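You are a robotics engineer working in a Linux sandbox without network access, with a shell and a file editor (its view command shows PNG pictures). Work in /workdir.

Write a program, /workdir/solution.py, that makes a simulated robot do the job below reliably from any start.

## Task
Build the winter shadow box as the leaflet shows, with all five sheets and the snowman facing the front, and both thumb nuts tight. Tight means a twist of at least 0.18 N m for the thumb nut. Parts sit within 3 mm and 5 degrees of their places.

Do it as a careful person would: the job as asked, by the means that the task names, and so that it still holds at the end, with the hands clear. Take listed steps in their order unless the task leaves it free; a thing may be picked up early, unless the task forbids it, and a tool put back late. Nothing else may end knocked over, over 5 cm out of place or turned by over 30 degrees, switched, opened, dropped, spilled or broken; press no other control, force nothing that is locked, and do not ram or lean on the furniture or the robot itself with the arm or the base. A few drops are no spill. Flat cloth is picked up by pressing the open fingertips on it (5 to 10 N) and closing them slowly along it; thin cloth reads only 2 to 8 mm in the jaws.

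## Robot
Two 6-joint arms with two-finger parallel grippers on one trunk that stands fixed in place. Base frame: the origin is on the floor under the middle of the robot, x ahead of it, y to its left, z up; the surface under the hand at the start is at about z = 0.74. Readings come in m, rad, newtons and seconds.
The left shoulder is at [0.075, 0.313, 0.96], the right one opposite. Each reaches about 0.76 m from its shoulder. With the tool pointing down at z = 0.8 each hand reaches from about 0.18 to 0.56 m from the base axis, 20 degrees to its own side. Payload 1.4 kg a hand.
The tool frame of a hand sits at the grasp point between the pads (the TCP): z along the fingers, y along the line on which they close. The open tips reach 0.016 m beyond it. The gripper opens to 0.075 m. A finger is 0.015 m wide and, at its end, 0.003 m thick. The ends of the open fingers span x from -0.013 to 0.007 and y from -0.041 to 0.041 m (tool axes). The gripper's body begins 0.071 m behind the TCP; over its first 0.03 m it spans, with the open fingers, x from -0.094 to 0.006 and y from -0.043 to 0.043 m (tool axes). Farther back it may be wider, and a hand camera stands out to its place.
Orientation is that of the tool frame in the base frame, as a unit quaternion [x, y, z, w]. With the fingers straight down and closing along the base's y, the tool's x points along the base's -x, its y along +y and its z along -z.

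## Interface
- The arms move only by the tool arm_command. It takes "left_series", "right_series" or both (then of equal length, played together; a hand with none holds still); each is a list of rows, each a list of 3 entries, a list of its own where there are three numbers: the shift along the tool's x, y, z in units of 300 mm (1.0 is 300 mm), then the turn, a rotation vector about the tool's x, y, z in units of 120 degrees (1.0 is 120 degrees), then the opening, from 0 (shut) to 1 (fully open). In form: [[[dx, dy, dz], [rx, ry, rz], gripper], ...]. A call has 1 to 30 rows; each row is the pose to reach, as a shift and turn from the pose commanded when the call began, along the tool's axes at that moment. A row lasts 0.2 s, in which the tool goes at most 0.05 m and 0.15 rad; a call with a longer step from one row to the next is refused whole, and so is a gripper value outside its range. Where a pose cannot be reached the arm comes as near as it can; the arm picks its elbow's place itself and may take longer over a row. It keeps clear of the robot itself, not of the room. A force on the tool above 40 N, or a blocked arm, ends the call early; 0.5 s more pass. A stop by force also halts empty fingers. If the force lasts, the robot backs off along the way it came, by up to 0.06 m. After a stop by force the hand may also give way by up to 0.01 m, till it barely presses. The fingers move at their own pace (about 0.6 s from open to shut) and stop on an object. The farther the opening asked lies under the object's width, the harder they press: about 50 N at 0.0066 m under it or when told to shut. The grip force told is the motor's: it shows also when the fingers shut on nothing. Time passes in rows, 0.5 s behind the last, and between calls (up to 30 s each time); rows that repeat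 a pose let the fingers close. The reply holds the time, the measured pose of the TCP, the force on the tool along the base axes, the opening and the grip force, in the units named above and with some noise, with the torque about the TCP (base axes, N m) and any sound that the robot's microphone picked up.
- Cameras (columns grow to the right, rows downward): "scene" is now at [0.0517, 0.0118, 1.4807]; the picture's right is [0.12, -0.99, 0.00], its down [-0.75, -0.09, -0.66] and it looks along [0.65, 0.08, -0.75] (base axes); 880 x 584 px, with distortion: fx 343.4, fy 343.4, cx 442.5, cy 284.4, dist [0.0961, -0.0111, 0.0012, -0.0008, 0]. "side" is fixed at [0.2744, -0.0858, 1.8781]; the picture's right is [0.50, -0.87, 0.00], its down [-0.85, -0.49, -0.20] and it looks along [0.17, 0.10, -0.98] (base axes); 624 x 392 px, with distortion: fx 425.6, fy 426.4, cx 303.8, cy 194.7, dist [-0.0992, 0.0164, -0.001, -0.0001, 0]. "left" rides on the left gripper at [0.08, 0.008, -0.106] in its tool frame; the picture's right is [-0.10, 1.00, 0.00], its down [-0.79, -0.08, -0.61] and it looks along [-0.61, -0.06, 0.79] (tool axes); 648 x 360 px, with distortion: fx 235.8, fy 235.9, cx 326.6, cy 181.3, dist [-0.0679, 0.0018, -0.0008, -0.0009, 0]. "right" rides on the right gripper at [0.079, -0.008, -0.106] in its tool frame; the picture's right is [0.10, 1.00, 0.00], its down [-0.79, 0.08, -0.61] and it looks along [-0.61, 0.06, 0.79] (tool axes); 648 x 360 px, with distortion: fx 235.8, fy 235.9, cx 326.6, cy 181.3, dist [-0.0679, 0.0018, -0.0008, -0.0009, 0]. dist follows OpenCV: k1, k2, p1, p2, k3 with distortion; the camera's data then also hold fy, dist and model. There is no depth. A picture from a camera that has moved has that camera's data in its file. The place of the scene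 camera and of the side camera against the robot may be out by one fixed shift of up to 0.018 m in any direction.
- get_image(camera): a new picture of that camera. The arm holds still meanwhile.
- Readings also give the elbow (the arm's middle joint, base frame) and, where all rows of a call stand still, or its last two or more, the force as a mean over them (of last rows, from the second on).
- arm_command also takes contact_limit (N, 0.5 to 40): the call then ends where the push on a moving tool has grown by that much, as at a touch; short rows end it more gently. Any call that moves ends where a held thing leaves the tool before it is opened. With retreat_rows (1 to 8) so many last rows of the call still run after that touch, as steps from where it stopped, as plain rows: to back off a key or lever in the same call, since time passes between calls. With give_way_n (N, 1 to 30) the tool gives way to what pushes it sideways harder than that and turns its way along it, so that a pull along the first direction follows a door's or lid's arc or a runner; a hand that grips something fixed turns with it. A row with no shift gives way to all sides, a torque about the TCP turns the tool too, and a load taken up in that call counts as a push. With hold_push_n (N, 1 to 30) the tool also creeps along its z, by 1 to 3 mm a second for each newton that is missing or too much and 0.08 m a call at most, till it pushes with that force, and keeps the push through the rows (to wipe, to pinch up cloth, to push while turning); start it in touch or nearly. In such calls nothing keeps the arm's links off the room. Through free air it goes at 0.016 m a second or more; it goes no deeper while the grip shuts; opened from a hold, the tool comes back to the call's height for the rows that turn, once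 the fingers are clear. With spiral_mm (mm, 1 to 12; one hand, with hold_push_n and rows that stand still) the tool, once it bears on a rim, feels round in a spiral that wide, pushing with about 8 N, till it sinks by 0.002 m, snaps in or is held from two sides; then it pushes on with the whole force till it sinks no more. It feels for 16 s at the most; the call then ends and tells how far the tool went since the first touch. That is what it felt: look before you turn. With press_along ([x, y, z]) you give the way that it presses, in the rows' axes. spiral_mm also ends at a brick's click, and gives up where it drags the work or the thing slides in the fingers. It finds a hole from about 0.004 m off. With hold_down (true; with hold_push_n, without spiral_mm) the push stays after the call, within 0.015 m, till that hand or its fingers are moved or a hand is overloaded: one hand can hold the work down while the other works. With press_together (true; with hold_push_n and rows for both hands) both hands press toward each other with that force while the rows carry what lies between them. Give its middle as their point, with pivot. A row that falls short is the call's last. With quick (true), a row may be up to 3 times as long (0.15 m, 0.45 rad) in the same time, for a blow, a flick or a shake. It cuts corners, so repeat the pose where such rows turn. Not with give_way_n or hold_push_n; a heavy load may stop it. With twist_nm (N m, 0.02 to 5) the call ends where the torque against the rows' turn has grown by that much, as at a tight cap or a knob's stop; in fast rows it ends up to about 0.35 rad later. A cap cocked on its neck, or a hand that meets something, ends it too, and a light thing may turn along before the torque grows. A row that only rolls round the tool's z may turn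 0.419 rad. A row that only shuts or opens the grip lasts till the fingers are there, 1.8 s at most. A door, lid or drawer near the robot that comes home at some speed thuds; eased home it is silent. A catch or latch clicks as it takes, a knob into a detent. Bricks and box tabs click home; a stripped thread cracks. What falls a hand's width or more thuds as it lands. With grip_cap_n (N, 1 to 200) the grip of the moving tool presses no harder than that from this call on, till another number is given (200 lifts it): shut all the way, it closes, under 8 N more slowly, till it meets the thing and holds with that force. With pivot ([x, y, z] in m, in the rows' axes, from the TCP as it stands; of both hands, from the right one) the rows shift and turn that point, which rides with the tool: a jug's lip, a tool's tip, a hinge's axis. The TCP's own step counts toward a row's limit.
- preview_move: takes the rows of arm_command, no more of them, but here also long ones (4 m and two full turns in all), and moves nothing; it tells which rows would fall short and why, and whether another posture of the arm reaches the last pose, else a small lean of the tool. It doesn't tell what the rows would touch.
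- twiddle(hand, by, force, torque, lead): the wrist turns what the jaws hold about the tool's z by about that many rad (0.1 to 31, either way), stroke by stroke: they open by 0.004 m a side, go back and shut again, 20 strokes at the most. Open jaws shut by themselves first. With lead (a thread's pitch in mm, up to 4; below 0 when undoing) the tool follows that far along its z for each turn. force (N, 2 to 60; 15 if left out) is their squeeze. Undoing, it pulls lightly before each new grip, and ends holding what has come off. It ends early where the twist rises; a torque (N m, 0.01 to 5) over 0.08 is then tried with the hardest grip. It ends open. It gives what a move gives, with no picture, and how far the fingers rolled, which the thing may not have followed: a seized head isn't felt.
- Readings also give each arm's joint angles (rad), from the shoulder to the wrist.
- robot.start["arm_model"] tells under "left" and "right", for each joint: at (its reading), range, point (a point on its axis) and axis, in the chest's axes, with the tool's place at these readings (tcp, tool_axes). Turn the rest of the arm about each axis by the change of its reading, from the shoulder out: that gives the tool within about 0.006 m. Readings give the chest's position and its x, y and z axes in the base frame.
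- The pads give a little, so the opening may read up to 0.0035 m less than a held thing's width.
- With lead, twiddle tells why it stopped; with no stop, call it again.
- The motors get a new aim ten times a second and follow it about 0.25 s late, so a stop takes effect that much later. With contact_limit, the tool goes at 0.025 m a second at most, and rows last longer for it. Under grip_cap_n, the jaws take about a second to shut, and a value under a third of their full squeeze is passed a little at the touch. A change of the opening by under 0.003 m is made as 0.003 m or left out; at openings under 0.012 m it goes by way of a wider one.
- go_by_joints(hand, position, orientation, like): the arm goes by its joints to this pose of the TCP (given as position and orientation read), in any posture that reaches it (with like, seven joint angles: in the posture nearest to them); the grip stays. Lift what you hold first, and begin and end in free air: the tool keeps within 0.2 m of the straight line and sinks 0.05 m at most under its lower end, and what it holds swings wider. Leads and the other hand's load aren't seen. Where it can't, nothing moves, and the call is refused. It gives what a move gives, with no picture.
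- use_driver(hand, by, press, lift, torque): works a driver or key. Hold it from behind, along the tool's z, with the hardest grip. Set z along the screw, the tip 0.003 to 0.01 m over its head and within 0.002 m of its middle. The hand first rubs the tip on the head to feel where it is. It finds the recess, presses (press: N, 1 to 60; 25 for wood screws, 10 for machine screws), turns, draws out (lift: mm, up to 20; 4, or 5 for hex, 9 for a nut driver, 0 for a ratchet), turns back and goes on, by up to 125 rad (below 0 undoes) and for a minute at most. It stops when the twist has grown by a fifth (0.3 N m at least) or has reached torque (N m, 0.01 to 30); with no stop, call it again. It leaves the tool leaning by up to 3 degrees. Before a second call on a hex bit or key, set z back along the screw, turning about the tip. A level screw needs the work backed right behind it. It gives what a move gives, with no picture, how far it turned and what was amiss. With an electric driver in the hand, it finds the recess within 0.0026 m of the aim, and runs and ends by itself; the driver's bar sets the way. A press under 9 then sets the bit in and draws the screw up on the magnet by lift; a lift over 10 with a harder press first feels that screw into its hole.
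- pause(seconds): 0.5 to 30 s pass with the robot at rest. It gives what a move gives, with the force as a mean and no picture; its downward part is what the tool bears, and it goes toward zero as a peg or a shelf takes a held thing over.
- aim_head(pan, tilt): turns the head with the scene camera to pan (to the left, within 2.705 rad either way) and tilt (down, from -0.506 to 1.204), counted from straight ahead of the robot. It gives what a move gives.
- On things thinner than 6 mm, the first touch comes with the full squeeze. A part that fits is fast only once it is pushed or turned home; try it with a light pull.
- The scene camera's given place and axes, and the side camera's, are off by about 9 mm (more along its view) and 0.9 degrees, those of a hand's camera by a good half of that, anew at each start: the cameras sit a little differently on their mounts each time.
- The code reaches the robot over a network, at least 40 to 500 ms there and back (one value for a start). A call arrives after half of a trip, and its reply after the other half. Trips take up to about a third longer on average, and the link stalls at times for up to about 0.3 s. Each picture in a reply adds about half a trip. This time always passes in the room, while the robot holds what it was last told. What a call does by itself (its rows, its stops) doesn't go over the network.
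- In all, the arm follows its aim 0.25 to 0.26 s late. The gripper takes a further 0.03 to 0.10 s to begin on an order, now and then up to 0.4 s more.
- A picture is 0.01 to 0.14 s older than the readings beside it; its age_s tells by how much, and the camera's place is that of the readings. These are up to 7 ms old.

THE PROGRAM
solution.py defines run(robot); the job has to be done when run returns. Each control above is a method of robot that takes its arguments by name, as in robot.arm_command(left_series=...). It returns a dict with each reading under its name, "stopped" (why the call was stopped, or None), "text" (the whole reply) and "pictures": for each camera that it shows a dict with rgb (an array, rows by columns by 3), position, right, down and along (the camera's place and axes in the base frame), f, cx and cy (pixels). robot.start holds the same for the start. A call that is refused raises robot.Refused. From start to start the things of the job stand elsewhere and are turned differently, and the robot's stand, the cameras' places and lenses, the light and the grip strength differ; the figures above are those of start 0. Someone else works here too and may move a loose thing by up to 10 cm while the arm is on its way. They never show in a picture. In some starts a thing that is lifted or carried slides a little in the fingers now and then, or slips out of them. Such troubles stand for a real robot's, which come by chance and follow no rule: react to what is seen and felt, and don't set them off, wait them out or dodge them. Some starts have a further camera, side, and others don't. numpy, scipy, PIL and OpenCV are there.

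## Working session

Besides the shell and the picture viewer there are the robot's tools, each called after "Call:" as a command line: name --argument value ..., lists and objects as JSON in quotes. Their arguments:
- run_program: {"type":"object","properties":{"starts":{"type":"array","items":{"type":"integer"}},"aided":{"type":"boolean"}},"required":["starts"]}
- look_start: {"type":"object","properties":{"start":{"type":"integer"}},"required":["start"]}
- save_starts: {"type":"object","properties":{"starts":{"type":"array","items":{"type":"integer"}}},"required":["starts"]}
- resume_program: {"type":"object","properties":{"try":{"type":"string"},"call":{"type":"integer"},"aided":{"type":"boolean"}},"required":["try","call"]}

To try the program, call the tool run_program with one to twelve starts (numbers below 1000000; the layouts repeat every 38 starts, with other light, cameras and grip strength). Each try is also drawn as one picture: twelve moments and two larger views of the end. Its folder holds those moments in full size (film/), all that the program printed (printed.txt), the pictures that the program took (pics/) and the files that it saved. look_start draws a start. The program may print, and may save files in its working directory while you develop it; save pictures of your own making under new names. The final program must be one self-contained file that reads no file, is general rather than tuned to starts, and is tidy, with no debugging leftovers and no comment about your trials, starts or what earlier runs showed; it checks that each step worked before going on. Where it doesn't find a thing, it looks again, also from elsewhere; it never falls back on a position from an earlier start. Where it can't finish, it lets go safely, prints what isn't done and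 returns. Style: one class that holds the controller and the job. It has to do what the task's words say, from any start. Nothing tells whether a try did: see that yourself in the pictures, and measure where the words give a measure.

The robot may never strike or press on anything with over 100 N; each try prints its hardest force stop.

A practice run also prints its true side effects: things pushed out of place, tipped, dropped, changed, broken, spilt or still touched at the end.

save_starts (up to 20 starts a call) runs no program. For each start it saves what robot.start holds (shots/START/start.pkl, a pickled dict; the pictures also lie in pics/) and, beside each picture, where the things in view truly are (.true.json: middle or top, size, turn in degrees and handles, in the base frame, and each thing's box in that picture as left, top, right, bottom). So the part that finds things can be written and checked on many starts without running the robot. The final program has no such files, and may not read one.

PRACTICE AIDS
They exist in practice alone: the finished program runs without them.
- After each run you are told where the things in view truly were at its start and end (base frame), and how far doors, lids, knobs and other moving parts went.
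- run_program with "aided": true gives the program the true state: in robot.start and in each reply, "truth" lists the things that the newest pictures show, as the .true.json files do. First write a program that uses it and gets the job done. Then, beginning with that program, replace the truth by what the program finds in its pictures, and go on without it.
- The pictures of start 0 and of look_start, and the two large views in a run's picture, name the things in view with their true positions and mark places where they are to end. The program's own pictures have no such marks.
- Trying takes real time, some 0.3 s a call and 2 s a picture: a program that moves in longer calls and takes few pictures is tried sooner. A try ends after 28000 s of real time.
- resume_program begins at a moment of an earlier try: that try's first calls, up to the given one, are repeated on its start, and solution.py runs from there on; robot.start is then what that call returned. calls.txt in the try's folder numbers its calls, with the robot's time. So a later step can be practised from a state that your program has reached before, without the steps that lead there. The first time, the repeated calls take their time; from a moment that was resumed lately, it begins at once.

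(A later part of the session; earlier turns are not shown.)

```bash
cd /workdir && cat src/e_control.py src/f_look.py
```

```text
# ---------------------------------------------------------------- the controller and the job

# The calibration holds for each arm: joint offsets, joint play, the shoulder's twist and the camera's twist.
# Behind both arms stand x, y and yaw of the box.
BLOCK = {"left": 0, "right": 24}
ARM_MEAN = np.r_[np.zeros(6), -3e-3, -1.7e-3, -0.5e-3, np.zeros(15)]
ARM_SPREAD = np.r_[0.012, 0.02, 0.02, 0.06, 0.05, 0.03, [0.7e-3] * 6, [0.015] * 3, [0.02] * 3, [0.005] * 3, [0.008] * 3]
PINCH = np.array([-1, 0, 9]) * MM
WORK_X = 0.385
STROKE_YAWS = np.arange(-180, 181, 4) * DEG


class Trouble(Exception):
    """A step cannot be done from where things are now."""


class Blocked(Trouble):
    """A hand cannot get to where it is wanted."""


class Moved(Trouble):
    """A thing is not where the plan had it; one that is named has to be searched for."""


class ShadowBoxBuilder:
    def __init__(self, robot):
        self.robot = robot
        self.reading = robot.start
        self.table = 0.74
        self.state = np.r_[ARM_MEAN, ARM_MEAN, 1.0, 0, 0]
        self.doubt = np.diag(np.r_[ARM_SPREAD, ARM_SPREAD, 1e-4, 1e-4, 1e-4] ** 2)
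        self.arms = {}
        for hand in SIDE:
            q = self.read_joints(hand)
            self.arms[hand] = SimpleNamespace(
                sent=self.read_tool(hand), sure=True, q=q, play=np.zeros(6), strain=np.zeros(6), lag=LAG.copy(), plan=None,
                jaw=self.opening(hand), eye=inv(forward(hand, q)) @ make_view(robot.start["pictures"][hand]).pose)
        self.things = {}
        self.done, self.lost, self.tried = [], [], []
        self.face_known = self.roof_known = False
        self.back = math.inf
        self.home_of_box = None
        self.random = np.random.default_rng(0)

    # ------------------------------------------------------------ readings and calibration

    def read_tool(self, hand):
        return pose(self.reading[hand + "_position"],
                    Rotation.from_quat(self.reading[hand + "_orientation"]).as_matrix())

    def read_joints(self, hand):
        return sharpened(hand, np.delete(self.reading[hand + "_joint angles"], 2), self.read_tool(hand), (5.0, 0.8))

    def opening(self, hand):
        return self.reading[hand + "_opening"]

    def errors(self, hand):
        return self.state[BLOCK[hand]:BLOCK[hand] + 24].reshape(4, 6)

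    def mount(self, hand):
        shoulder = pose(SHOULDER * [1, SIDE[hand], 1])
        return shoulder @ twist(self.errors(hand)[2]) @ inv(shoulder)

    def joints(self, hand):
        """The joints' true angles."""
        arm, (offsets, play) = self.arms[hand], self.errors(hand)[:2]
        return arm.q + offsets + sag(hand, arm.q) + play * arm.play

    def tool(self, hand, q=None):
        return self.mount(hand) @ forward(hand, self.joints(hand) if q is None else q)

    def eye(self, hand):
        return self.arms[hand].eye @ twist(self.errors(hand)[3])

    def solve(self, hand, T):
        return inverse(hand, inv(self.mount(hand)) @ T)

    def reserve(self, hand, T):
        """The room that the joints have left at a tool pose; below zero it is out of reach."""
        return slack(self.solve(hand, T) - self.errors(hand)[0]) - 0.03

    @property
    def box(self):
        return pose((self.state[48], self.state[49], self.table), rz(self.state[50]))

    def learn(self, measure, noise):
        """One step of an iterated Kalman filter; measure() gives the miss and its slope at the present state."""
        before = self.state.copy()
        for _ in range(3):
            miss, slope = measure()
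            gain = self.doubt @ slope.T @ np.linalg.inv(slope @ self.doubt @ slope.T + noise)
            self.state = before + gain @ (miss + slope @ (self.state - before))
        print("DBG d2", round(float((m:=miss + slope @ (self.state - before)) @ np.linalg.solve(slope @ self.doubt @ slope.T + noise, m))), end=" ")
        self.doubt = self.doubt - gain @ slope @ self.doubt
        self.doubt = (self.doubt + self.doubt.T) / 2

    def loosen_box(self, shift, turn):
        self.doubt[48:, 48:] += np.diag([shift, shift, turn]) ** 2

    def box_in_camera(self, hand):
        """Where the hand's camera should see the box, and how that twists with the state."""
        first, mount, box = BLOCK[hand], self.mount(hand), self.box
        T, points, axes = skeleton(hand, self.joints(hand))
        camera = mount @ T @ self.eye(hand)
        slope = np.zeros((6, len(self.state)))
        joints = jacobian(box, apply(mount, points), axes @ mount[:3, :3].T)
        slope[:, first:first + 12] = -np.hstack([joints, joints * self.arms[hand].play])
        for column, frame in ((12, pose(apply(mount, points[0]))), (18, camera)):
            slope[:3, first + column:first + column + 3] = -box[:3, :3].T @ frame[:3, :3]
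            slope[:, first + column + 3:first + column + 6] = -jacobian(box, frame[:3, 3], frame[:3, :3].T)
        slope[:2, 48:50], slope[5, 50] = box[:2, :2].T, 1
        return inv(camera) @ box, slope

    # ------------------------------------------------------------ moving

    def note(self, reply):
        self.reading = reply
        for hand, arm in self.arms.items():
            self.follow(arm, self.read_joints(hand))

    @staticmethod
    def follow(arm, q):
        arm.play, arm.q = np.clip(arm.play + (q - arm.q) / PLAY, -1, 1), q

    def send(self, series, **options):
        """Plays poses, given as the readings count them, to the motors. Tells whether all of them ran."""
        rows = {}
        for hand, poses in series.items():
            arm = self.arms[hand]
            steps = [untwist(inv(arm.sent) @ T) for T in poses]
            rows[hand + "_series"] = [[list(step[:3] / 0.3), list(step[3:] / (120 * DEG)), min(1.0, arm.jaw / JAW)]
                                      for step in steps]
        reply = self.robot.arm_command(**rows, **options)
        self.note(reply)
        for hand, poses in series.items():
            self.arms[hand].sent = poses[-1]
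        complete = not reply["stopped"] and "short" not in reply["text"]
        if not complete:
            print("DBG stop", reply["stopped"], [l for l in reply["text"].split("\n") if l.split(":")[0] not in reply or "short" in l])
        for hand in series:
            if not (complete and self.arms[hand].sure):
                self.regain(hand)
        for hand in SIDE:
            name = self.held(hand)
            if name and self.opening(hand) < 0.0015:
                self.put(name, self.where(name))
                self.lost.append(name)
                raise Trouble(f"the {name} has slipped out of the fingers")
        return complete

    def regain(self, hand):
        """After a call that ended early, makes the commanded pose a known one again."""
        arm, here = self.arms[hand], self.read_tool(hand)
        arm.sent, arm.strain, arm.sure = here, np.zeros(6), True
        try:
            self.note(self.robot.go_by_joints(
                hand=hand, position=list(here[:3, 3]), orientation=list(Rotation.from_matrix(here[:3, :3]).as_quat()),
                like=self.reading[hand + "_joint angles"]))
        except self.robot.Refused:
            arm.sure = False

    def commands(self, hand, path, forces=None):
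        """Motor angles that carry the joints along a path of true angles in spite of friction and play.

        forces holds for each step the force, in the base frame, that the fingertips are to exert.
        """
        arm = self.arms[hand]
        offsets, play = self.errors(hand)[:2]
        lead = inverse(hand, arm.sent) - arm.q - arm.strain
        push = np.clip(lead / np.where(lead > 0, *arm.lag), -1, 1)
        last, result = self.joints(hand), []
        for k, q in enumerate(path):
            push, last = np.clip(push + (q - last) / 0.002, -1, 1), q
            arm.strain = np.zeros(6)
            if forces is not None:
                T, points, axes = skeleton(hand, q)
                arm.strain = np.cross(axes, apply(T, PINCH) - points) @ forces[k] / STIFFNESS
            lag = np.where(push > 0, *arm.lag) - play
            result.append(q - offsets - sag(hand, q - offsets) + push * lag + arm.strain)
        return result

    def play_out(self, commands, **options):
        """Sends motor angles for one hand or both, with rows put in between where a step is too long."""
        last = {hand: self.arms[hand].sent for hand in commands}
        series = {hand: [] for hand in commands}
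        for row in zip(*commands.values()):
            goals = {hand: forward(hand, np.clip(q, Q_LOW, Q_HIGH)) for hand, q in zip(commands, row)}
            ways = {hand: between(last[hand], goals[hand], 0.047, 0.14) for hand in commands}
            for hand, way in ways.items():
                series[hand] += way + way[-1:] * (max(map(len, ways.values())) - len(way))
            last = goals
        count = max(map(len, series.values()))
        return all(self.send({hand: poses[k:k + 30] for hand, poses in series.items()}, **options)
                   for k in range(0, count, 30))

    def drive(self, paths, forces=None, **options):
        commands = {hand: self.commands(hand, path, forces and forces[hand]) for hand, path in paths.items()}
        for hand, path in paths.items():
            for q in path[:-3]:
                self.follow(self.arms[hand], q - self.errors(hand)[0] - sag(hand, q))
        done = self.play_out(commands, **options)
        for hand, path in paths.items() if done and not forces else ():
            self.learn_lag(hand, np.diff(path, axis=0)[-4:])
        return done

    def learn_lag(self, hand, steps):
        """Notes how far friction keeps those joints behind that have just made their last steps in one direction."""
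        arm = self.arms[hand]
        lead = inverse(hand, arm.sent) - arm.q
        for lag, usual, way in zip(arm.lag, LAG, (1, -1)):
            steady = (way * steps > -1e-4).all(0) & (way * steps.sum(0) > 0.012)
            lag += 0.3 * steady * (np.clip(way * lead, 0.3 * usual, 2.5 * usual) - lag)

    def straight(self, hand, goal, step=0.012, force=None, start=None):
        """Moves the tool in a straight line, towards the end of it pushing with force if that is given."""
        way = between(self.tool(hand) if start is None else start, goal, step, 5 * step)
        way += way[-1:] * (1 if force is None else 3)
        if min(self.reserve(hand, T) for T in way) < -0.06:
            raise Blocked(f"the {hand} hand does not reach {goal[:3, 3].round(3)}")
        shares = np.clip(np.arange(4 - len(way), 4) / 3, 0, 1)
        return self.drive({hand: [self.solve(hand, T) for T in way]},
                          None if force is None else {hand: np.outer(shares, force)})

    def grip(self, hand, opening, force=200):
        self.arms[hand].jaw = opening
        self.send({hand: [self.arms[hand].sent]}, grip_cap_n=force)
        return self.opening(hand)

    def settle(self, hand, goal, point=PINCH, tolerance=0.7 * MM):
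        """Brings a point that rides with the tool over its place at the goal.

        A joint cannot creep, so the wrist's joints step back a little and come again to where they are needed.
        """
        arm, target, bias = self.arms[hand], apply(goal, point), np.zeros(6)
        for _ in range(5):
            here, q = self.tool(hand), self.joints(hand)
            miss = target - apply(here, point)
            if np.linalg.norm(miss[:2]) < tolerance and abs(miss[2]) < 3 * MM:
                return True
            _, points, axes = skeleton(hand, q)
            slope = np.cross(axes, apply(here, point) - points).T
            if np.linalg.norm(miss) > 4 * MM or np.linalg.svd(slope[:2, 3:5])[1][-1] < 0.07:
                self.straight(hand, goal, 0.004, start=shifted(goal, dz=0.008))
                continue
            change = np.zeros(6)
            change[3:5] = np.linalg.solve(slope[:2, 3:5], miss[:2])
            way = np.where(slope[2] > 0.03, -1, np.where(slope[2] < -0.03, 1, np.sign(change))) * (np.abs(change) > 1e-3)
            there = arm.q + way * (change * way + np.where(way > 0, *arm.lag) + bias)
            back = arm.q + way * (np.minimum(change * way, 0) - np.where(way < 0, *arm.lag) - 0.014)
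            self.play_out({hand: [back, back, (back + 2 * there) / 3, there, there]})
            bias += 0.6 * way * np.clip(q + change - self.joints(hand), -0.005, 0.005)
        return False
    # ------------------------------------------------------------ looking

    def mark_robot(self, view):
        view.covered[:] = 0
        for hand in SIDE:
            T, own = self.tool(hand), hand == view.camera
            for block in hand_blocks(hand, self.opening(hand))[:9 if own else None]:
                cover(view, apply(T, spread(block, 0.03)), 3 if own else 5)
            if not own:
                joints = apply(self.mount(hand), skeleton(hand, self.joints(hand))[1])
                cube = 0.04 * np.array(list(itertools.product((-1, 1), repeat=3)))
                for a, b in zip(joints[1:4], joints[2:5]):
                    cover(view, np.vstack([a + cube, b + cube]), 2)

    def snap(self, camera):
        """A view, taken once the arm is steady, whose pose is calibrated and in which the robot's parts are marked."""
        for _ in range(4):
            view = make_view(self.robot.get_image(camera=camera)["pictures"][camera])
            view.camera = camera
            if camera not in SIDE:
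                break
            arm, before = self.arms[camera], self.tool(camera)
            self.follow(arm, sharpened(camera, arm.q, view.pose @ inv(arm.eye), (12.0, 6.0)))
            view.pose = self.tool(camera) @ self.eye(camera)
            if np.linalg.norm(self.tool(camera)[:3, 3] - before[:3, 3]) < 0.0015:
                break
        self.mark_robot(view)
        return view

    def calibrate_eye(self, hand):
        """Finds how the camera sits on its hand, from the outline of the open fingers."""
        view, outline = self.snap(hand), finger_outline(self.opening(hand))
        view.covered[:] = 0
        tool = self.tool(hand)
        fits = [fit_pose([view], lambda eye: outline, tool @ pose(np.array(shift) * 4 * MM), [0.012] * 3 + [0.02] * 3,
                         reaches=(10, 7, 5, 3, 2, 2)) for shift in itertools.product((-1, 1), repeat=3)]
        best = max(fits, key=lambda fit: fit.match)
        if best.match < 0.8:
            return False
        seen = inv(view.pose) @ best.pose

        def measure():
            eye, slope = self.eye(hand), np.zeros((6, len(self.state)))
            slope[:3, BLOCK[hand] + 18:BLOCK[hand] + 21] = -eye[:3, :3]
            slope[:, BLOCK[hand] + 21:BLOCK[hand] + 24] = -jacobian(np.eye(4), eye[:3, 3], eye[:3, :3].T)
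            return untwist(eye @ seen), slope

        self.learn(measure, 3 * np.linalg.inv(best.information + np.eye(6)))
        return True

    def sight_box(self, view, search=False):
        """Finds the box in a view and corrects the view's pose by it; a hand's view also teaches the calibration."""
        box, solids, roof = self.box, self.solids(), self.things["roof"].pose if self.roof_known else None
        span = 0.07 if view.camera not in SIDE else 0.15 if search else 0.0
        fit = fit_box(view, box, solids, span, roof)
        if not span and fit.match < 0.74 and fit.count >= 90:
            fit = max(fit, fit_box(view, box, solids, 0.03, roof), key=lambda fit: fit.match)
        print('DBG sight', view.camera, span, round(fit.match,2), fit.count, untwist(inv(box) @ fit.pose)*1000)
        if fit.count < 90 or fit.match < (0.74 if roof is None else 0.68 if span else 0.58):
            return False
        seen = inv(view.pose) @ fit.pose
        view.pose = box @ inv(seen)
        if view.camera in SIDE:
            def measure():
                expected, slope = self.box_in_camera(view.camera)
                return untwist(inv(expected) @ seen), slope

            self.loosen_box(0.2 * MM, 0.5e-3)
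            noise = 2 * np.linalg.inv(fit.information + np.eye(6)) + np.diag([0.5 * MM] * 3 + [0.002] * 3) ** 2
            self.learn(measure, noise)
            view.pose = self.box @ inv(seen)
        return True
```

```bash
cd /workdir && cp -r src /tmp/src_bak6 && cat > /tmp/p1.py <<'E'
from ed import sub
sub('g_find.py','''        """Makes sure of a loose thing's pose, and of where the snowman faces."""
        for yaw in (None, 70 * DEG, -70 * DEG, 30 * DEG, -30 * DEG):
            if not self.inspect(name, yaw):
                self.find(name)
            elif name != "snowman" or self.face_known or lies(self.where(name)):
                return
        raise Trouble(f"the {name} cannot be made out")
''','''        """Makes sure of a loose thing's pose. A snowman whose face shows from no side is turned away from the robot."""
        faceless = 0
        for yaw in (None, 70 * DEG, -70 * DEG, 105 * DEG, -105 * DEG):
            if not self.inspect(name, yaw):
                self.find(name)
            elif name != "snowman" or self.face_known or lies(self.where(name)):
                return
            else:
                faceless += 1
        if faceless < 3 or lies(self.where(name)):
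            raise Trouble(f"the {name} cannot be made out")
        self.put(name, pose(self.where(name)[:3, 3]))
        self.face_known = True
''')
E
python3 /tmp/p1.py 2>&1 || PYTHONPATH=. python3 /tmp/p1.py; cat > b2.py <<'E'
def body(b):
    b.complete('snowman'); b.mark('snowman')
E
python3 mk.py b2.py 043_start105 181; grep -n faceless solution.py | head -2; cat lg
```

```text
1320:        faceless = 0
1327:                faceless += 1
#!/bin/bash
grep -v "^  \|Traceback\|run_path" runs/$1/log.txt | sed 's/DBG d2 [0-9]* //g; s/DBG //g'
```

Call:
resume_program --try "043_start105" --call 181 --aided true

```text
start 105: the program ran to its end; ended at 767 s after 120 calls; force stops 1, the hardest at 57 N; side effects: scene snowman on the floor; picture: runs/044_start105/film.png
truly, at the start (base frame, m): night sky sheet middle [0.532, 0.223, 0.799], turned -90.0 degrees; village sheet middle [0.667, 0.223, 0.799], turned -90.0 degrees; fir wood sheet middle [0.487, 0.223, 0.799], turned -90.0 degrees; snowdrift sheet middle [0.622, 0.223, 0.799], turned -90.0 degrees; front arch sheet middle [0.577, 0.223, 0.799], turned -90.0 degrees; shadow box roof middle [0.635, -0.24, 0.764], turned -90.0 degrees; wooden snowman figure middle [0.389, -0.252, 0.752], turned 61.0 degrees; wooden fir figure middle [0.461, -0.157, 0.779], turned -149.0 degrees; thumb nut middle [0.516, -0.167, 0.755], turned 135.0 degrees; thumb nut middle [0.487, -0.212, 0.755], turned 90.0 degrees
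truly, at the end (base frame, m): night sky sheet middle [0.368, 0.224, 0.799], turned -91.0 degrees; village sheet middle [0.503, 0.22, 0.799], turned -91.0 degrees; fir wood sheet middle [0.323, 0.225, 0.799], turned -91.0 degrees; snowdrift sheet middle [0.458, 0.222, 0.799], turned -91.0 degrees; front arch sheet middle [0.413, 0.222, 0.799], turned -91.0 degrees; shadow box roof middle [0.466, -0.241, 0.764], turned -91.0 degrees; wooden snowman figure middle [-0.062, -0.564, 0.012], turned -35.0 degrees; wooden fir figure middle [0.292, -0.155, 0.779], turned -149.0 degrees; thumb nut middle [0.347, -0.166, 0.755], turned 134.0 degrees; thumb nut middle [0.317, -0.209, 0.755], turned 89.0 degrees
DBG stop stopped in row 5 (right hand): the force on the tool passed its limit at 57 N (the readings are from 
Starting over: the snowman is nowhere to be seen
Starting over: the snowman is nowhere to be seen
Starting over: the snowman is nowhere to be seen
Starting over: the snowman is nowhere to be seen
Starting over: the snowman is nowhere to be seen
Starting over: the snowman is nowhere to be seen
=== end call 301 clock 766.5 cpu 101
```

```bash
cd /workdir && ./lg 044_start105 | cut -c1-260 | head -70
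```

```text
stop stopped in row 5 (right hand): the force on the tool passed its limit at 57 N (the readings are from after the stop); the commanded pose is now the measured one []
[187 p0] sight right 0.0 0.89 226 [-1.2 -0.9  0.6  1.7  0.9 -4.2]
refit snowman 0.15 118 [-0.9 -0.2 -0.5] TRUE [-354.7 -259.6 -766. ] yaw -124 vs 5.0 tilt 95 vs 0
[188 p1] sight scene 0.07 0.82 743 [  8.7  10.7  20.7  16.1 -10.3 -19.8]
find snowman scene [(0.4, 0.56, 0.42, True)]
[191 p2] sight scene 0.07 0.83 772 [ 11.9  10.5  23.   11.9 -13.3 -20.7]
find snowman scene [(0.41, 0.39, 0.14, True)]
[193 p3] sight right 0.0 0.87 391 [-2.2  0.6  0.4  2.9  2.4 -2.5]
find snowman right [(0.51, 0.57, 0.98, True), (0.49, 0.44, 0.91, False), (0.45, 0.4, 0.77, True)]
[196 p4] sight right 0.0 0.87 230 [-2.1  0.  -0.6  2.8  0.8 -2.1]
find snowman right []
[199 p5] sight right 0.0 0.86 440 [-0.4 -2.4 -0.3 -4.2 -2.8 -4.7]
find snowman right [(0.61, 0.44, 0.89, False), (0.61, 0.41, 0.88, False)]
[202 p6] sight left 0.0 0.86 265 [-2.2 -1.2  0.4  2.3  5.8 -3.3]
find snowman left [(0.47, 0.51, 1.0, True), (0.46, 0.5, 1.0, True), (0.52, 0.38, 0.58, True)]
[205 p7] sight left 0.0 0.92 352 [-0.7 -0.5  0.  -1.   2.7 -3.7]
find snowman left [(0.51, 0.57, 0.77, True)]
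Starting over: the snowman is nowhere to be seen
[208 p8] sight scene 0.07 0.8 767 [ 10.1  10.8  21.8  13.4 -10.5 -19.5]
find snowman scene [(0.43, 0.54, 0.99, True), (0.41, 0.55, 1.0, True), (0.42, 0.54, 1.01, True)]
[210 p9] sight scene 0.07 0.81 772 [ 13.8  11.   23.   11.6 -13.2 -19.1]
find snowman scene []
[212 p10] sight right 0.0 0.88 385 [-0.7  0.6  0.7 -0.5  3.  -0.8]
find snowman right [(0.53, 0.56, 0.89, True), (0.44, 0.46, 0.8, True), (0.47, 0.33, 1.0, False)]
[215 p11] sight right 0.0 0.86 244 [-1.   0.7 -0.4  3.4  1.6 -0.6]
find snowman right []
[218 p12] sight right 0.0 0.83 426 [ 0.6 -1.8 -0.3 -2.3 -1.4 -2.8]
find snowman right [(0.6, 0.43, 0.81, False), (0.62, 0.38, 0.94, False)]
[221 p13] sight left 0.0 0.86 244 [-0.8 -0.   0.4  5.1  7.1 -1.2]
find snowman left [(0.42, 0.52, 1.0, True), (0.42, 0.5, 1.0, True), (0.52, 0.36, 0.61, True)]
[224 p14] sight left 0.0 0.89 370 [-0.2 -0.2 -0.1  0.3  2.5 -2.3]
find snowman left [(0.53, 0.47, 0.81, True)]
Starting over: the snowman is nowhere to be seen
[227 p15] sight scene 0.07 0.81 765 [ 10.4  10.8  21.8  13.5 -10.1 -18.6]
find snowman scene [(0.43, 0.59, 0.99, True), (0.43, 0.55, 1.0, True), (0.42, 0.57, 0.99, True)]
[229 p16] sight scene 0.07 0.82 772 [ 14.2  11.1  23.   12.1 -13.  -18.1]
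find snowman scene []
[231 p17] sight right 0.0 0.87 381 [0.  0.8 0.3 2.6 1.  1.4]
find snowman right [(0.57, 0.41, 1.01, True), (0.55, 0.38, 0.99, True), (0.5, 0.4, 1.01, True)]
[234 p18] sight right 0.0 0.87 247 [-0.6  0.1 -0.4  1.7  2.4  0.1]
find snowman right []
[237 p19] sight right 0.0 0.86 440 [ 0.3 -0.9 -0.2 -2.3  0.5 -1.2]
find snowman right [(0.62, 0.42, 0.96, False), (0.61, 0.41, 0.96, False)]
[240 p20] sight left 0.0 0.86 234 [-0.5 -0.3 -0.2  0.4  5.3 -2.8]
find snowman left [(0.43, 0.55, 1.0, True), (0.43, 0.53, 1.01, True), (0.53, 0.42, 0.5, True)]
[243 p21] sight left 0.0 0.9 365 [ 0.2  0.1 -0.1 -0.1  2.4 -1.5]
find snowman left [(0.51, 0.52, 0.84, True)]
Starting over: the snowman is nowhere to be seen
[246 p22] sight scene 0.07 0.82 767 [ 10.6  10.8  21.8  13.3  -9.8 -18.2]
find snowman scene [(0.45, 0.51, 1.0, True), (0.43, 0.49, 1.0, True)]
[248 p23] sight scene 0.07 0.81 772 [ 14.4  11.   22.7  11.4 -13.5 -17.8]
find snowman scene [(0.41, 0.56, 1.0, True)]
[250 p24] sight right 0.0 0.89 379 [0.  0.8 0.5 2.4 0.6 2.7]
find snowman right [(0.57, 0.44, 1.01, True), (0.5, 0.45, 0.99, True), (0.56, 0.39, 1.01, True)]
[253 p25] sight right 0.0 0.87 244 [-1.2  0.5  0.   3.3  3.8  0.5]
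find snowman right []
[256 p26] sight right 0.0 0.84 424 [ 0.7 -0.9 -0.1 -1.   0.  -0.3]
find snowman right [(0.58, 0.48, 0.88, False), (0.59, 0.46, 0.86, False)]
[259 p27] sight left 0.0 0.86 229 [-0.4 -0.   0.3  4.8  4.9  0.5]
find snowman left [(0.44, 0.61, 0.99, True), (0.44, 0.58, 1.01, True), (0.44, 0.53, 1.0, True)]
[262 p28] sight left 0.0 0.94 360 [-0.  -0.  -0.1 -0.   2.  -0.9]
find snowman left [(0.51, 0.49, 0.88, True)]
Starting over: the snowman is nowhere to be seen
[265 p29] sight scene 0.07 0.82 765 [ 10.6  10.7  21.8  13.5 -10.1 -18.4]
find snowman scene [(0.41, 0.53, 0.54, True), (0.4, 0.49, 0.99, True), (0.41, 0.45, 1.0, True)]
[267 p30] sight scene 0.07 0.83 772 [ 14.5  11.   22.9  11.7 -12.9 -18.2]
find snowman scene []
[269 p31] sight right 0.0 0.89 385 [ 0.   0.5  0.1  0.2  1.4 -0.2]
find snowman right [(0.54, 0.41, 0.99, True), (0.48, 0.43, 0.98, True), (0.48, 0.35, 0.51, True)]
[272 p32] sight right 0.0 0.87 252 [-0.4  0.3 -0.3  2.9  0.8  0.5]
```

View /workdir/runs/044_start105/film.png

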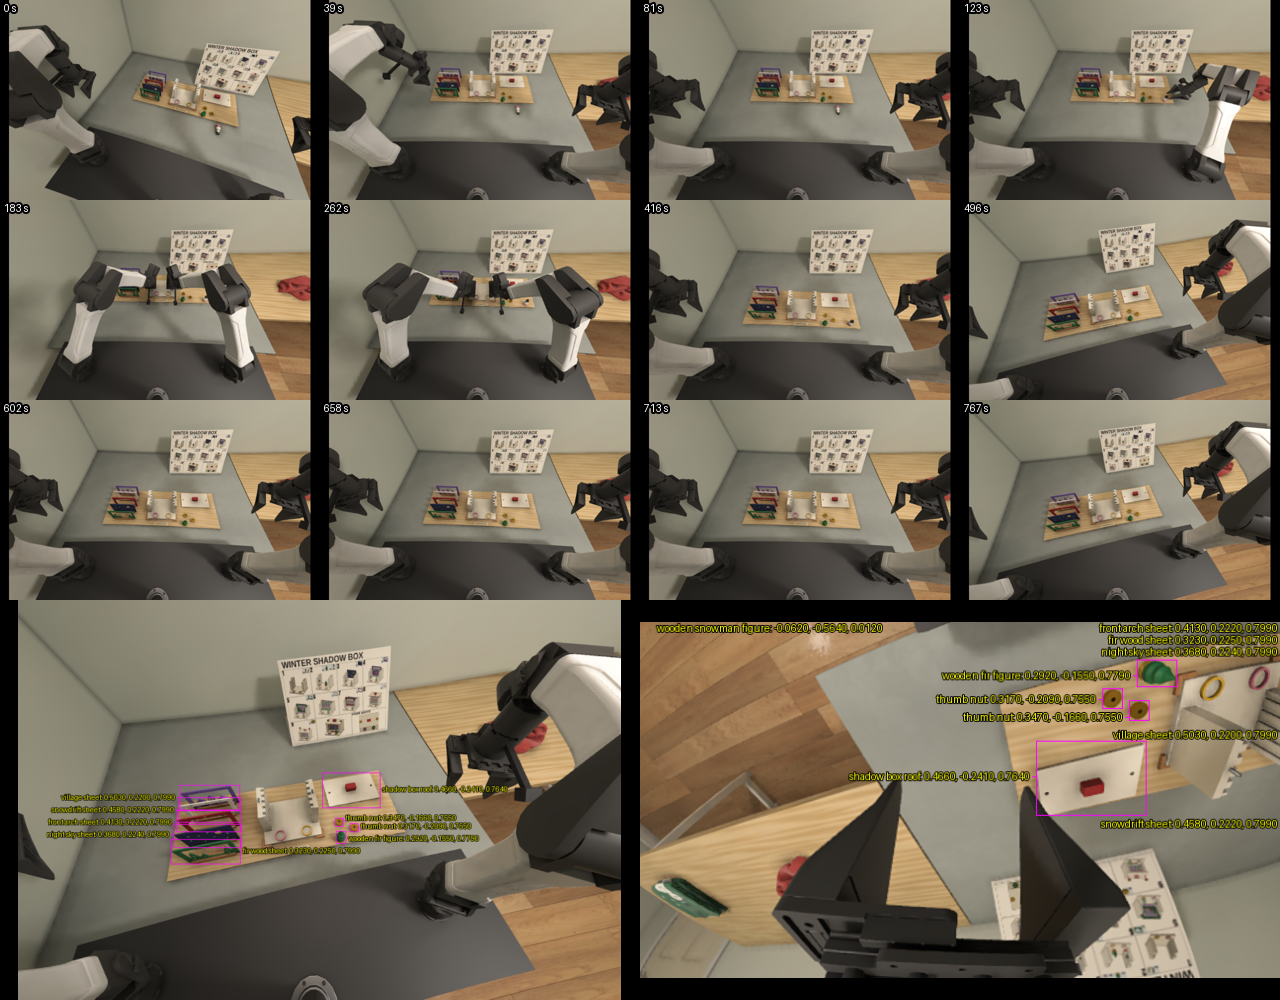

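```bash
cd /workdir && sed -n '176,186p' runs/043_start105/calls.txt | cut -c1-200; echo; sed -n '178,188p' runs/044_start105/calls.txt | cut -c1-200; grep -n go_by runs/043_start105/calls.txt | cut -c1-160; grep -l "would meet the other arm" runs/04[03]*/log.txt runs/03[89]*/log.txt; grep -c "=== cleared" runs/04[03]*/log.txt | tr '\n' ' '
```

```text
176 411.1 s arm_command
177 411.4 s get_image
178 417.4 s arm_command
179 417.7 s get_image
180 422.6 s arm_command
181 425.5 s arm_command
182 425.9 s get_image
183 427.4 s arm_command
184 432.2 s arm_command
185 432.5 s get_image
186 434.4 s arm_command

178 415.6 s arm_command
179 415.9 s get_image
180 420.6 s arm_command
181 423.5 s arm_command
182 424.5 s arm_command
183 426.3 s arm_command
184 427.4 s go_by_joints
185 428.8 s arm_command
186 432.3 s arm_command
187 432.6 s get_image
188 433.5 s get_image
85:85 189.3 s go_by_joints
86:86 190.4 s go_by_joints
113:113 265.2 s go_by_joints
114:114 266.2 s go_by_joints
123:123 278.0 s go_by_joints
127:127 283.5 s go_by_joints
151:151 353.0 s go_by_joints
152:152 354.0 s go_by_joints
runs/040_start58/log.txt
runs/040_start81/log.txt
runs/043_start105/log.txt
runs/043_start107/log.txt
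runs/043_start111/log.txt
runs/043_start113/log.txt
runs/038_start39/log.txt
runs/038_start58/log.txt
runs/038_start60/log.txt
runs/040_start41/log.txt:1 runs/040_start58/log.txt:1 runs/040_start75/log.txt:1 runs/040_start80/log.txt:1 runs/040_start81/log.txt:1 runs/040_start82/log.txt:1 runs/040_start84/log.txt:1 runs/040_start87/log.txt:1 runs/040_start89/log.txt:1 runs/040_start90/log.txt:1 runs/040_start92/log.txt:1 runs/040_start95/log.txt:1 runs/043_start100/log.txt:1 runs/043_start104/log.txt:1 runs/043_start105/log.txt:3 runs/043_start107/log.txt:1 runs/043_start109/log.txt:1 runs/043_start111/log.txt:1 runs/043_start112/log.txt:1 runs/043_start113/log.txt:1 runs/043_start86/log.txt:1 runs/043_start92/log.txt:1 runs/043_start95/log.txt:1 runs/043_start97/log.txt:1 
```

```bash
cd /workdir && python3 - <<'E'
s=open('dev.py').read()
s=s.replace("""            s.n += 1
            r = getattr(s.r, k)(**kw)
""","""            r = getattr(s.r, k)(**kw)
            s.n += 1
""")
open('dev.py','w').write(s)
E
for r in 040_start58 040_start81 043_start107 043_start111 043_start113 038_start39 038_start60; do echo "## $r"; ./lg $r | grep -B2 -A1 "would meet" | cut -c1-200; done; cat src/a_head.py | sed -n 95,244p
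```

```text
## 040_start58
haul 6 0.57 [[-0.2, 0.3, 1.0], [0.1, -0.8, 0.6]] [[-3.6, 0.2, -2.0], [-3.6, -0.2, -2.0]]
haul 8 0.77 [[-0.2, 0.0, 0.7], [-0.4, -0.8, 0.9]] [[-3.6, 0.3, -2.0], [-3.6, -0.3, -2.0]]
stop None ['left hand out of reach, approached as far as the arm can: row 1 (row 1: the arm would meet the other arm; short by 0.007 m and 0.017 rad)']
[141 p37] sight left 0.15 0.79 602 [ 0.9 -1.3  0.   1.  -1.7  3.6]
## 040_start81
haul 8 0.73 [[0.4, 0.4, 0.9], [0.0, -0.6, 1.9]] [[-3.9, 0.3, -2.0], [-3.8, -0.2, -2.0]]
haul 10 0.9 [[-1.0, -0.3, 0.8], [-1.7, -1.3, 1.8]] [[-3.9, 0.4, -2.0], [-3.8, -0.2, -2.0]]
stop None ['right hand out of reach, approached as far as the arm can: row 2 (row 2: the arm would meet the other arm; short by 0.003 m and 0.0 rad)']
stop None ["left hand out of reach, approached as far as the arm can: row 2 (row 2: the arm would meet the robot's body; short by 0.004 m and 0.017 rad)"]
[97 p25] sight left 0.15 0.82 596 [ 1.2 -0.6 -0.6  2.2 -0.9 15.6]
## 043_start107
haul 12 0.78 [[-1.2, 1.2, -0.6], [-0.6, -0.7, 0.5]] [[-4.7, 0.7, -2.0], [-4.1, -0.4, -2.0]]
haul 14 0.91 [[-0.5, 0.6, -0.4], [0.4, -0.5, 0.4]] [[-4.7, 0.8, -2.0], [-4.0, -0.4, -2.0]]
stop None ['left hand out of reach, approached as far as the arm can: row 2 (row 2: the arm would meet the other arm; short by 0.003 m and 0.0 rad)']
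stop None ["right hand out of reach, approached as far as the arm can: row 1 (row 1: the arm would meet the robot's body; short by 0.003 m and 0.017 rad)"]
[129 p32] sight left 0.15 0.78 611 [ 1.2 -1.2  0.3  1.  -2.7 -4. ]
## 043_start111
haul 12 0.81 [[1.3, 1.1, 1.0], [1.3, 0.2, 1.5]] [[-4.3, 0.6, -2.0], [-3.8, -0.0, -2.0]]
haul 14 0.94 [[0.0, 1.6, 0.9], [0.9, 0.7, 1.3]] [[-4.1, 0.7, -2.0], [-3.6, 0.0, -2.0]]
stop None ['left hand out of reach, approached as far as the arm can: row 1 (row 1: the arm would meet the other arm; short by 0.033 m and 0.122 rad)']
stop None ["left hand out of reach, approached as far as the arm can: row 4 (row 4: the arm would meet the robot's body; short by 0.006 m and 0.035 rad)"]
[99 p25] sight left 0.15 0.86 625 [ 1.7 -1.5 -0.1 -0.  -2.2  0.7]
## 043_start113
haul 12 0.82 [[0.6, 0.3, 2.0], [0.3, -0.5, 0.9]] [[-4.2, 0.6, -2.0], [-4.1, -0.1, -2.0]]
haul 14 0.96 [[2.0, -0.4, 1.9], [1.4, -0.8, 0.8]] [[-4.1, 0.6, -2.0], [-4.1, -0.1, -2.0]]
stop None ['left hand out of reach, approached as far as the arm can: row 1 (row 1: the arm would meet the other arm; short by 0.014 m and 0.052 rad)']
stop None ["left hand out of reach, approached as far as the arm can: row 4 (row 4: the arm would meet the robot's body; short by 0.003 m and 0.017 rad)"]
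[100 p25] sight left 0.15 0.85 642 [ 1.4 -1.3 -0.2  0.5 -1.6  4.6]
## 038_start39
haul 8 [[-0.5, 1.0, 1.2], [0.1, -2.1, 1.2]] [[-4.3, 0.4, -2.0], [-4.0, -0.8, -2.0]]
haul 12 [[-0.3, 1.3, 1.4], [0.8, -0.8, 1.4]] [[-4.5, 0.6, -2.0], [-4.0, -1.3, -2.0]]
stop None ['left hand out of reach, approached as far as the arm can: row 1 (row 1: the arm would meet the other arm; short by 0.003 m and 0.0 rad)']
[100 p25] sight left 0.15 0.85 598 [ 1.1 -1.3  0.2 -0.7 -2.1 -1.3]
## 038_start60
haul 8 [[0.2, 1.4, 1.4], [0.0, -2.1, 0.5]] [[-4.3, 0.7, -2.0], [-4.3, -0.8, -2.0]]
haul 12 [[-1.0, 1.6, 1.0], [0.3, -1.9, 0.7]] [[-4.4, 1.0, -2.0], [-4.4, -1.3, -2.0]]
stop None ['left hand out of reach, approached as far as the arm can: row 2 (row 2: the arm would meet the other arm; short by 0.004 m and 0.0 rad)']
stop None ["right hand out of reach, approached as far as the arm can: row 2 (row 2: the arm would meet the robot's body; short by 0.01 m and 0.052 rad)"]
[104 p24] sight left 0.15 0.82 596 [  3.   -2.3  -0.2  -0.   -3.  -15.4]

# ---------------------------------------------------------------- the arms

SIDE = {"left": 1.0, "right": -1.0}
OTHER = {"left": "right", "right": "left"}
SHOULDER = np.array([0.06, 0.3, 0.96])
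OUTSET, UPPER, FORE, ELBOW_SET, LINK, HAND, CRANK = 0.0204, 0.264, 0.2523, 0.2402, 0.0739, 0.1663, 0.0445
Q_LOW = np.array([-2.58, -1.53, 0.30, -1.535, 0.04, -2.059])
Q_HIGH = np.array([3.0, 2.059, 3.05, 1.535, 3.10, 2.059])
LAG = np.array([[7, 18, 12, 13, 11, 10], [7, 20, 16, 15, 11, 10]]) * 1e-3
PLAY = np.array([3, 2, 1, 1, 1, 1]) * 1e-3
STIFFNESS = np.array([80, 80, 80, 10, 10, 10.0])
GIVE = np.array([0, 0.9, 0.5, 7, 7, 0]) * 1e-3
LEVERS = np.array([0.45, 0.45, 0.35, 0.25, 0.18, 0.1])
JAW = 0.075


def skeleton(hand, q):
    """The tool pose, and a point on each joint's axis with that axis."""
    s = SIDE[hand]
    base = rz(-s * q[0])
    slopes = q[1], q[1] + q[2] - ELBOW_SET, q[1] + q[2] + q[3]
    points = [SHOULDER * [1, s, 1]]
    points.append(points[0] + OUTSET * base[:, 0])
    for length, slope in zip((UPPER, FORE, LINK), slopes):
        points.append(points[-1] + length * (base @ [math.sin(slope), 0, math.cos(slope)]))
    points.append(points[-1])
    wrist = base @ ry(slopes[2])
    R = wrist @ rx(-s * (q[4] - math.pi / 2)) @ rz(-s * q[5])
    axes = [-s * base[:, 2], base[:, 1], base[:, 1], base[:, 1], -s * wrist[:, 0], -s * R[:, 2]]
    return pose(points[-1] + R @ [CRANK, 0, HAND], R), np.array(points), np.array(axes)


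def sag(hand, q):
    """How far the arm's own weight bends each joint beyond its motor."""
    T, points, axes = skeleton(hand, q)
    masses = [(1, points[1:3].mean(0), 1.0), (2, points[2:4].mean(0), 1.0), (3, points[4], 0.5),
              (5, apply(T, (-0.03, 0, -0.1)), 0.9)]
    return GIVE * sum(np.cross(at - points, [0, 0, -9.8 * mass]) * axes * (np.arange(6) <= link)[:, None]
                      for link, at, mass in masses).sum(1)


def forward(hand, q):
    return skeleton(hand, q)[0]


def jacobian(T, points, axes):
    """How a pose T shifts and turns, in its own axes, for a turn about each of the axes."""
    return np.vstack([(np.cross(axes, T[:3, 3] - points) @ T[:3, :3]).T, (axes @ T[:3, :3]).T])


def inverse(hand, T):
    """Joint angles for a tool pose; out of reach, the elbow's angle comes out beyond its range."""
    s, R = SIDE[hand], T[:3, :3]
    w = T[:3, 3] - R @ [CRANK, 0, HAND] - SHOULDER * [1, s, 1]
    swing = math.atan2(w[1], w[0])
    M = rz(-swing) @ R
    slope = math.atan2(-M[0, 2], -M[2, 2]) + math.pi
    r, z = math.hypot(w[0], w[1]) - OUTSET - LINK * math.sin(slope), w[2] - LINK * math.cos(slope)
    c = (r * r + z * z - UPPER ** 2 - FORE ** 2) / (2 * UPPER * FORE)
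    bend = math.acos(max(-1.0, min(1.0, c)))
    lift = math.atan2(r, z) - math.atan2(FORE * math.sin(bend), UPPER + FORE * math.cos(bend))
    elbow = bend + ELBOW_SET - max(0.0, c - 1.0)
    return np.array([-s * swing, lift, elbow, slope - lift - elbow,
                     math.pi / 2 + s * math.asin(max(-1.0, min(1.0, M[1, 2]))), -s * math.atan2(M[1, 0], M[1, 1])])


def sharpened(hand, q, T, weights):
    """Joint angles near q that agree with a reading of the tool's pose; weights tell how much finer that is."""
    here, points, axes = skeleton(hand, q)
    weights = np.repeat(weights, 3)
    rows = np.vstack([jacobian(here, points, axes) * weights[:, None], np.eye(6)])
    return q + np.linalg.lstsq(rows, np.r_[untwist(inv(here) @ T) * weights, np.zeros(6)], rcond=None)[0]


def slack(q):
    """How far the joint nearest to the end of its range is from that end; a stretched elbow counts by the reach left."""
    bend = q[2] - ELBOW_SET
    return float(min((q - Q_LOW).min(), (Q_HIGH - q).min(), 1.5 * (0.96 - math.cos(max(bend, 0.0)) + min(bend, 0.0))))


def length(*stops):
    """Roughly how far the hand moves along a chain of joint angles."""
    return float(np.linalg.norm(np.diff(stops, axis=0) * LEVERS, axis=1).sum())


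def hand_blocks(hand, opening):
    """The hand as blocks of eight corners each, in the tool frame."""
    def block(near, far):
        return np.array([(x, y, z) for z, xs, ys in (near, far) for x in xs for y in ys], float) * MM

    half, side = opening / MM / 2, 8 * SIDE[hand]
    levels = [(16, -9, 2.6), (-10, -31, 7.5), (-40, -58, 20), (-55, -94, 26), (-72, -94, 26)]
    blocks = []
    for s in (1, -1):
        cuts = [(z, (x, 6), (s * half, s * (half + thick))) for z, x, thick in levels]
        blocks += [block(a, b) for a, b in zip(cuts, cuts[1:])]
    for z0, z1, xs, ys in ((-60, -101, (-94, 6), (-43, 43)), (-101, -200, (-78, -11), (-33, 33)),
                           (-108, -120, (-11, 75), (side - 6, side + 6)),
                           (-99, -133, (72, 105), (side - 13, side + 13))):
        blocks.append(block((z0, xs, ys), (z1, xs, ys)))
    return blocks


def spread(block, gap=0.012):
    """Points that cover the faces of a block."""
    cube = block.reshape(2, 2, 2, 3)
    counts = [math.ceil(np.linalg.norm(np.diff(cube, axis=k), axis=-1).max() / gap) + 1 for k in range(3)]
    blends = [np.c_[1 - t, t] for t in (np.linspace(0, 1, n) for n in counts)]
    points = np.einsum("ai,bj,ck,ijkx->abcx", *blends, cube)
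    outside = np.ones(counts, bool)
    outside[1:-1, 1:-1, 1:-1] = False
    return points[outside]


@functools.lru_cache(maxsize=None)
def hand_points(hand, opening_mm):
    """Points on the hand, and the room that each should be given."""
    points = np.vstack([spread(block, 0.007 if block[0, 2] > 0 else 0.016)
                        for block in hand_blocks(hand, opening_mm * MM)])
    points = points[np.unique((points * 1e4).round(), axis=0, return_index=True)[1]]
    return points, np.clip(-0.06 * points[:, 2], 0, 0.005)


def distance(points, room, solids):
    """The least gap between some points, each with its room round it, and some solids."""
    frames, low, high = (np.array(column) for column in zip(*solids))
    local = np.einsum("sni,sij->snj", points - frames[:, None, :3, 3], frames[:, :3, :3], optimize=True)
    out = np.maximum(low[:, None] - local, local - high[:, None])
    return float((np.linalg.norm(np.maximum(out, 0), axis=-1) + np.minimum(out.max(-1), 0) - room).min())


def near(points, solids, margin):
    """Those solids that may come within margin of the points."""
    frames, low, high = (np.array(column) for column in zip(*solids))
    middle = np.einsum("sij,sj->si", frames[:, :3, :3], (low + high) / 2) + frames[:, :3, 3]
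    half = np.einsum("sij,sj->si", np.abs(frames[:, :3, :3]), (high - low) / 2) + margin
    close = ((middle - half < points.max(0)) & (middle + half > points.min(0))).all(1)
    return list(itertools.compress(solids, close))


def solid_points(solids, gap=0.012):
    return np.vstack([apply(frame, spread(np.array(list(itertools.product(*zip(low, high)))), gap))
                      for frame, low, high in solids])


def eased(count):
    """Shares of a way, up to all of it, that start and end gently."""
    t = np.arange(1, count + 1) / count
    return t - 0.7 * np.sin(2 * math.pi * t) / (2 * math.pi)
```

```bash
cd /workdir && python3 t67.py 043_start105 "(25,26)"; ls runs/043_start105/film; python3 - <<'E'
from lib import *
rec,log=pickle.load(open('runs/043_start105/rec.pkl','rb'))
b=from_state('043_start105',71)
print(b.box[:3,3], b.errors('left')[0], b.errors('right')[0])
for h,T in b.wall_grips().items():
    q=b.solve(h,T); qr=q-b.errors(h)[0]
    Tr=forward(h,qr); print(h,'true',T[:3,3],'read',Tr[:3,3], 'camera read', apply(Tr,(0.088,8e-3*SIDE[h],-0.116)), 'q',q, skeleton(h,qr)[1][3:5])
E
```

```text
00_0s.png
01_31s.png
02_62s.png
03_103s.png
04_153s.png
05_193s.png
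06_276s.png
07_331s.png
08_441s.png
09_613s.png
10_681s.png
11_760s.png
[ 0.556 -0.018  0.74 ] [ 0.001  0.007  0.001  0.038 -0.04   0.146] [-0.001 -0.004 -0.005  0.058  0.024  0.045]
left true [0.532 0.057 0.796] read [0.538 0.057 0.799] camera read [0.395 0.075 0.822] q [0.568 0.801 1.601 0.101 1.924 0.444] [[0.414 0.075 1.006]
 [0.453 0.05  0.949]]
right true [ 0.53  -0.094  0.796] read [ 0.534 -0.085  0.797] camera read [ 0.39  -0.099  0.821] q [0.493 0.722 1.73  0.029 1.899 0.387] [[ 0.409 -0.112  1.005]
 [ 0.451 -0.089  0.949]]
```

View /workdir/v/a.png

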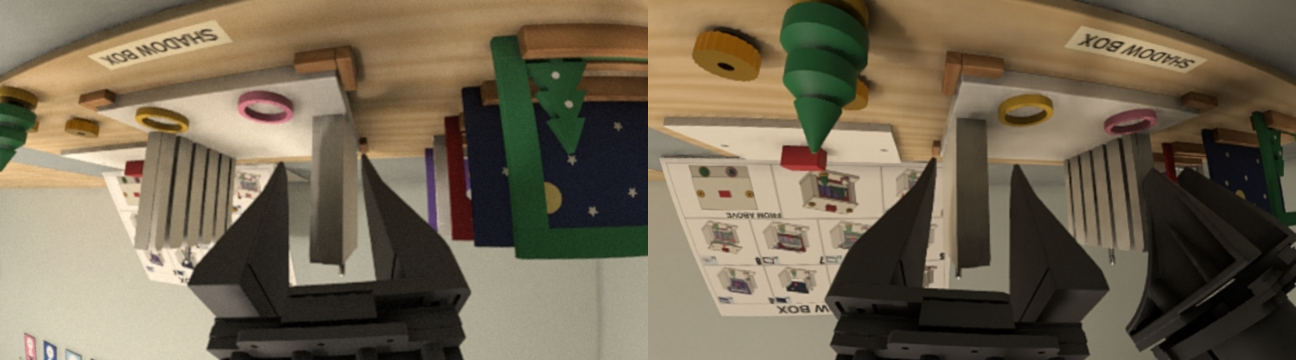

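```bash
cd /workdir && cat > /tmp/p2.py <<'E'
from ed import sub
sub('j_job.py','''        before = {hand: self.tool(hand) for hand in SIDE}
''','''        before = {hand: self.at_wall(hand, apply(self.tool(hand), PINCH)) for hand in SIDE}
''')
sub('j_job.py','''    @staticmethod
    def off_wall(hand, T):
        """A tool pose just clear of a wall that is gripped at T, with the wrist turned away from the other arm."""
        R = rx(-SIDE[hand] * 5 * DEG) @ rz(-SIDE[hand] * 9 * DEG) @ T[:3, :3]
        return pose(apply(T, PINCH) + [-0.035, 0.004 * SIDE[hand], 0.015], R) @ pose(-PINCH)

    def wall_grips(self):
        return {hand: self.box @ pose((WALL_FRONT + 0.014, s * WALL_MIDDLE, 0.05), aim(0, 42 * DEG)) @ pose(-PINCH)
                for hand, s in SIDE.items()}
''','''    def at_wall(self, hand, point, lean=4 * DEG):
        """The tool pose that points along a wall, with the wrist leaning away from the other arm."""
        R = self.box[:3, :3] @ rx(-SIDE[hand] * 0.55 * lean) @ rz(-SIDE[hand] * lean) @ aim(0, 42 * DEG)
        return pose(point, R) @ pose(-PINCH)

    def off_wall(self, hand, T):
        """A tool pose just clear of a wall that is gripped at T."""
        return self.at_wall(hand, apply(T, PINCH) + [-0.035, 0.004 * SIDE[hand], 0.015], 9 * DEG)

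    def wall_grips(self):
        return {hand: self.at_wall(hand, apply(self.box, (WALL_FRONT + 0.014, s * WALL_MIDDLE, 0.05)))
                for hand, s in SIDE.items()}
''')
sub('j_job.py','''        held = [0.018 < self.grip(hand, 0.0, 40) < 0.026 for hand in SIDE]
''','''        held = [0.018 < self.grip(hand, 0.0, 40) < 0.026 for hand in SIDE]
        print("DBG walls", [(round(self.opening(h), 4), untwist(inv(self.wall_grips()[h]) @ self.tool(h)) * 1000) for h in SIDE])
''')
E
PYTHONPATH=. python3 /tmp/p2.py; cat > b2.py <<'E'
def body(b):
    b.insist(b.prepare); b.insist(b.bring_box_near); b.mark('pulled'); b.complete('snowman'); b.mark('snowman')
E
python3 mk.py b2.py
```

```text
(no output)
```

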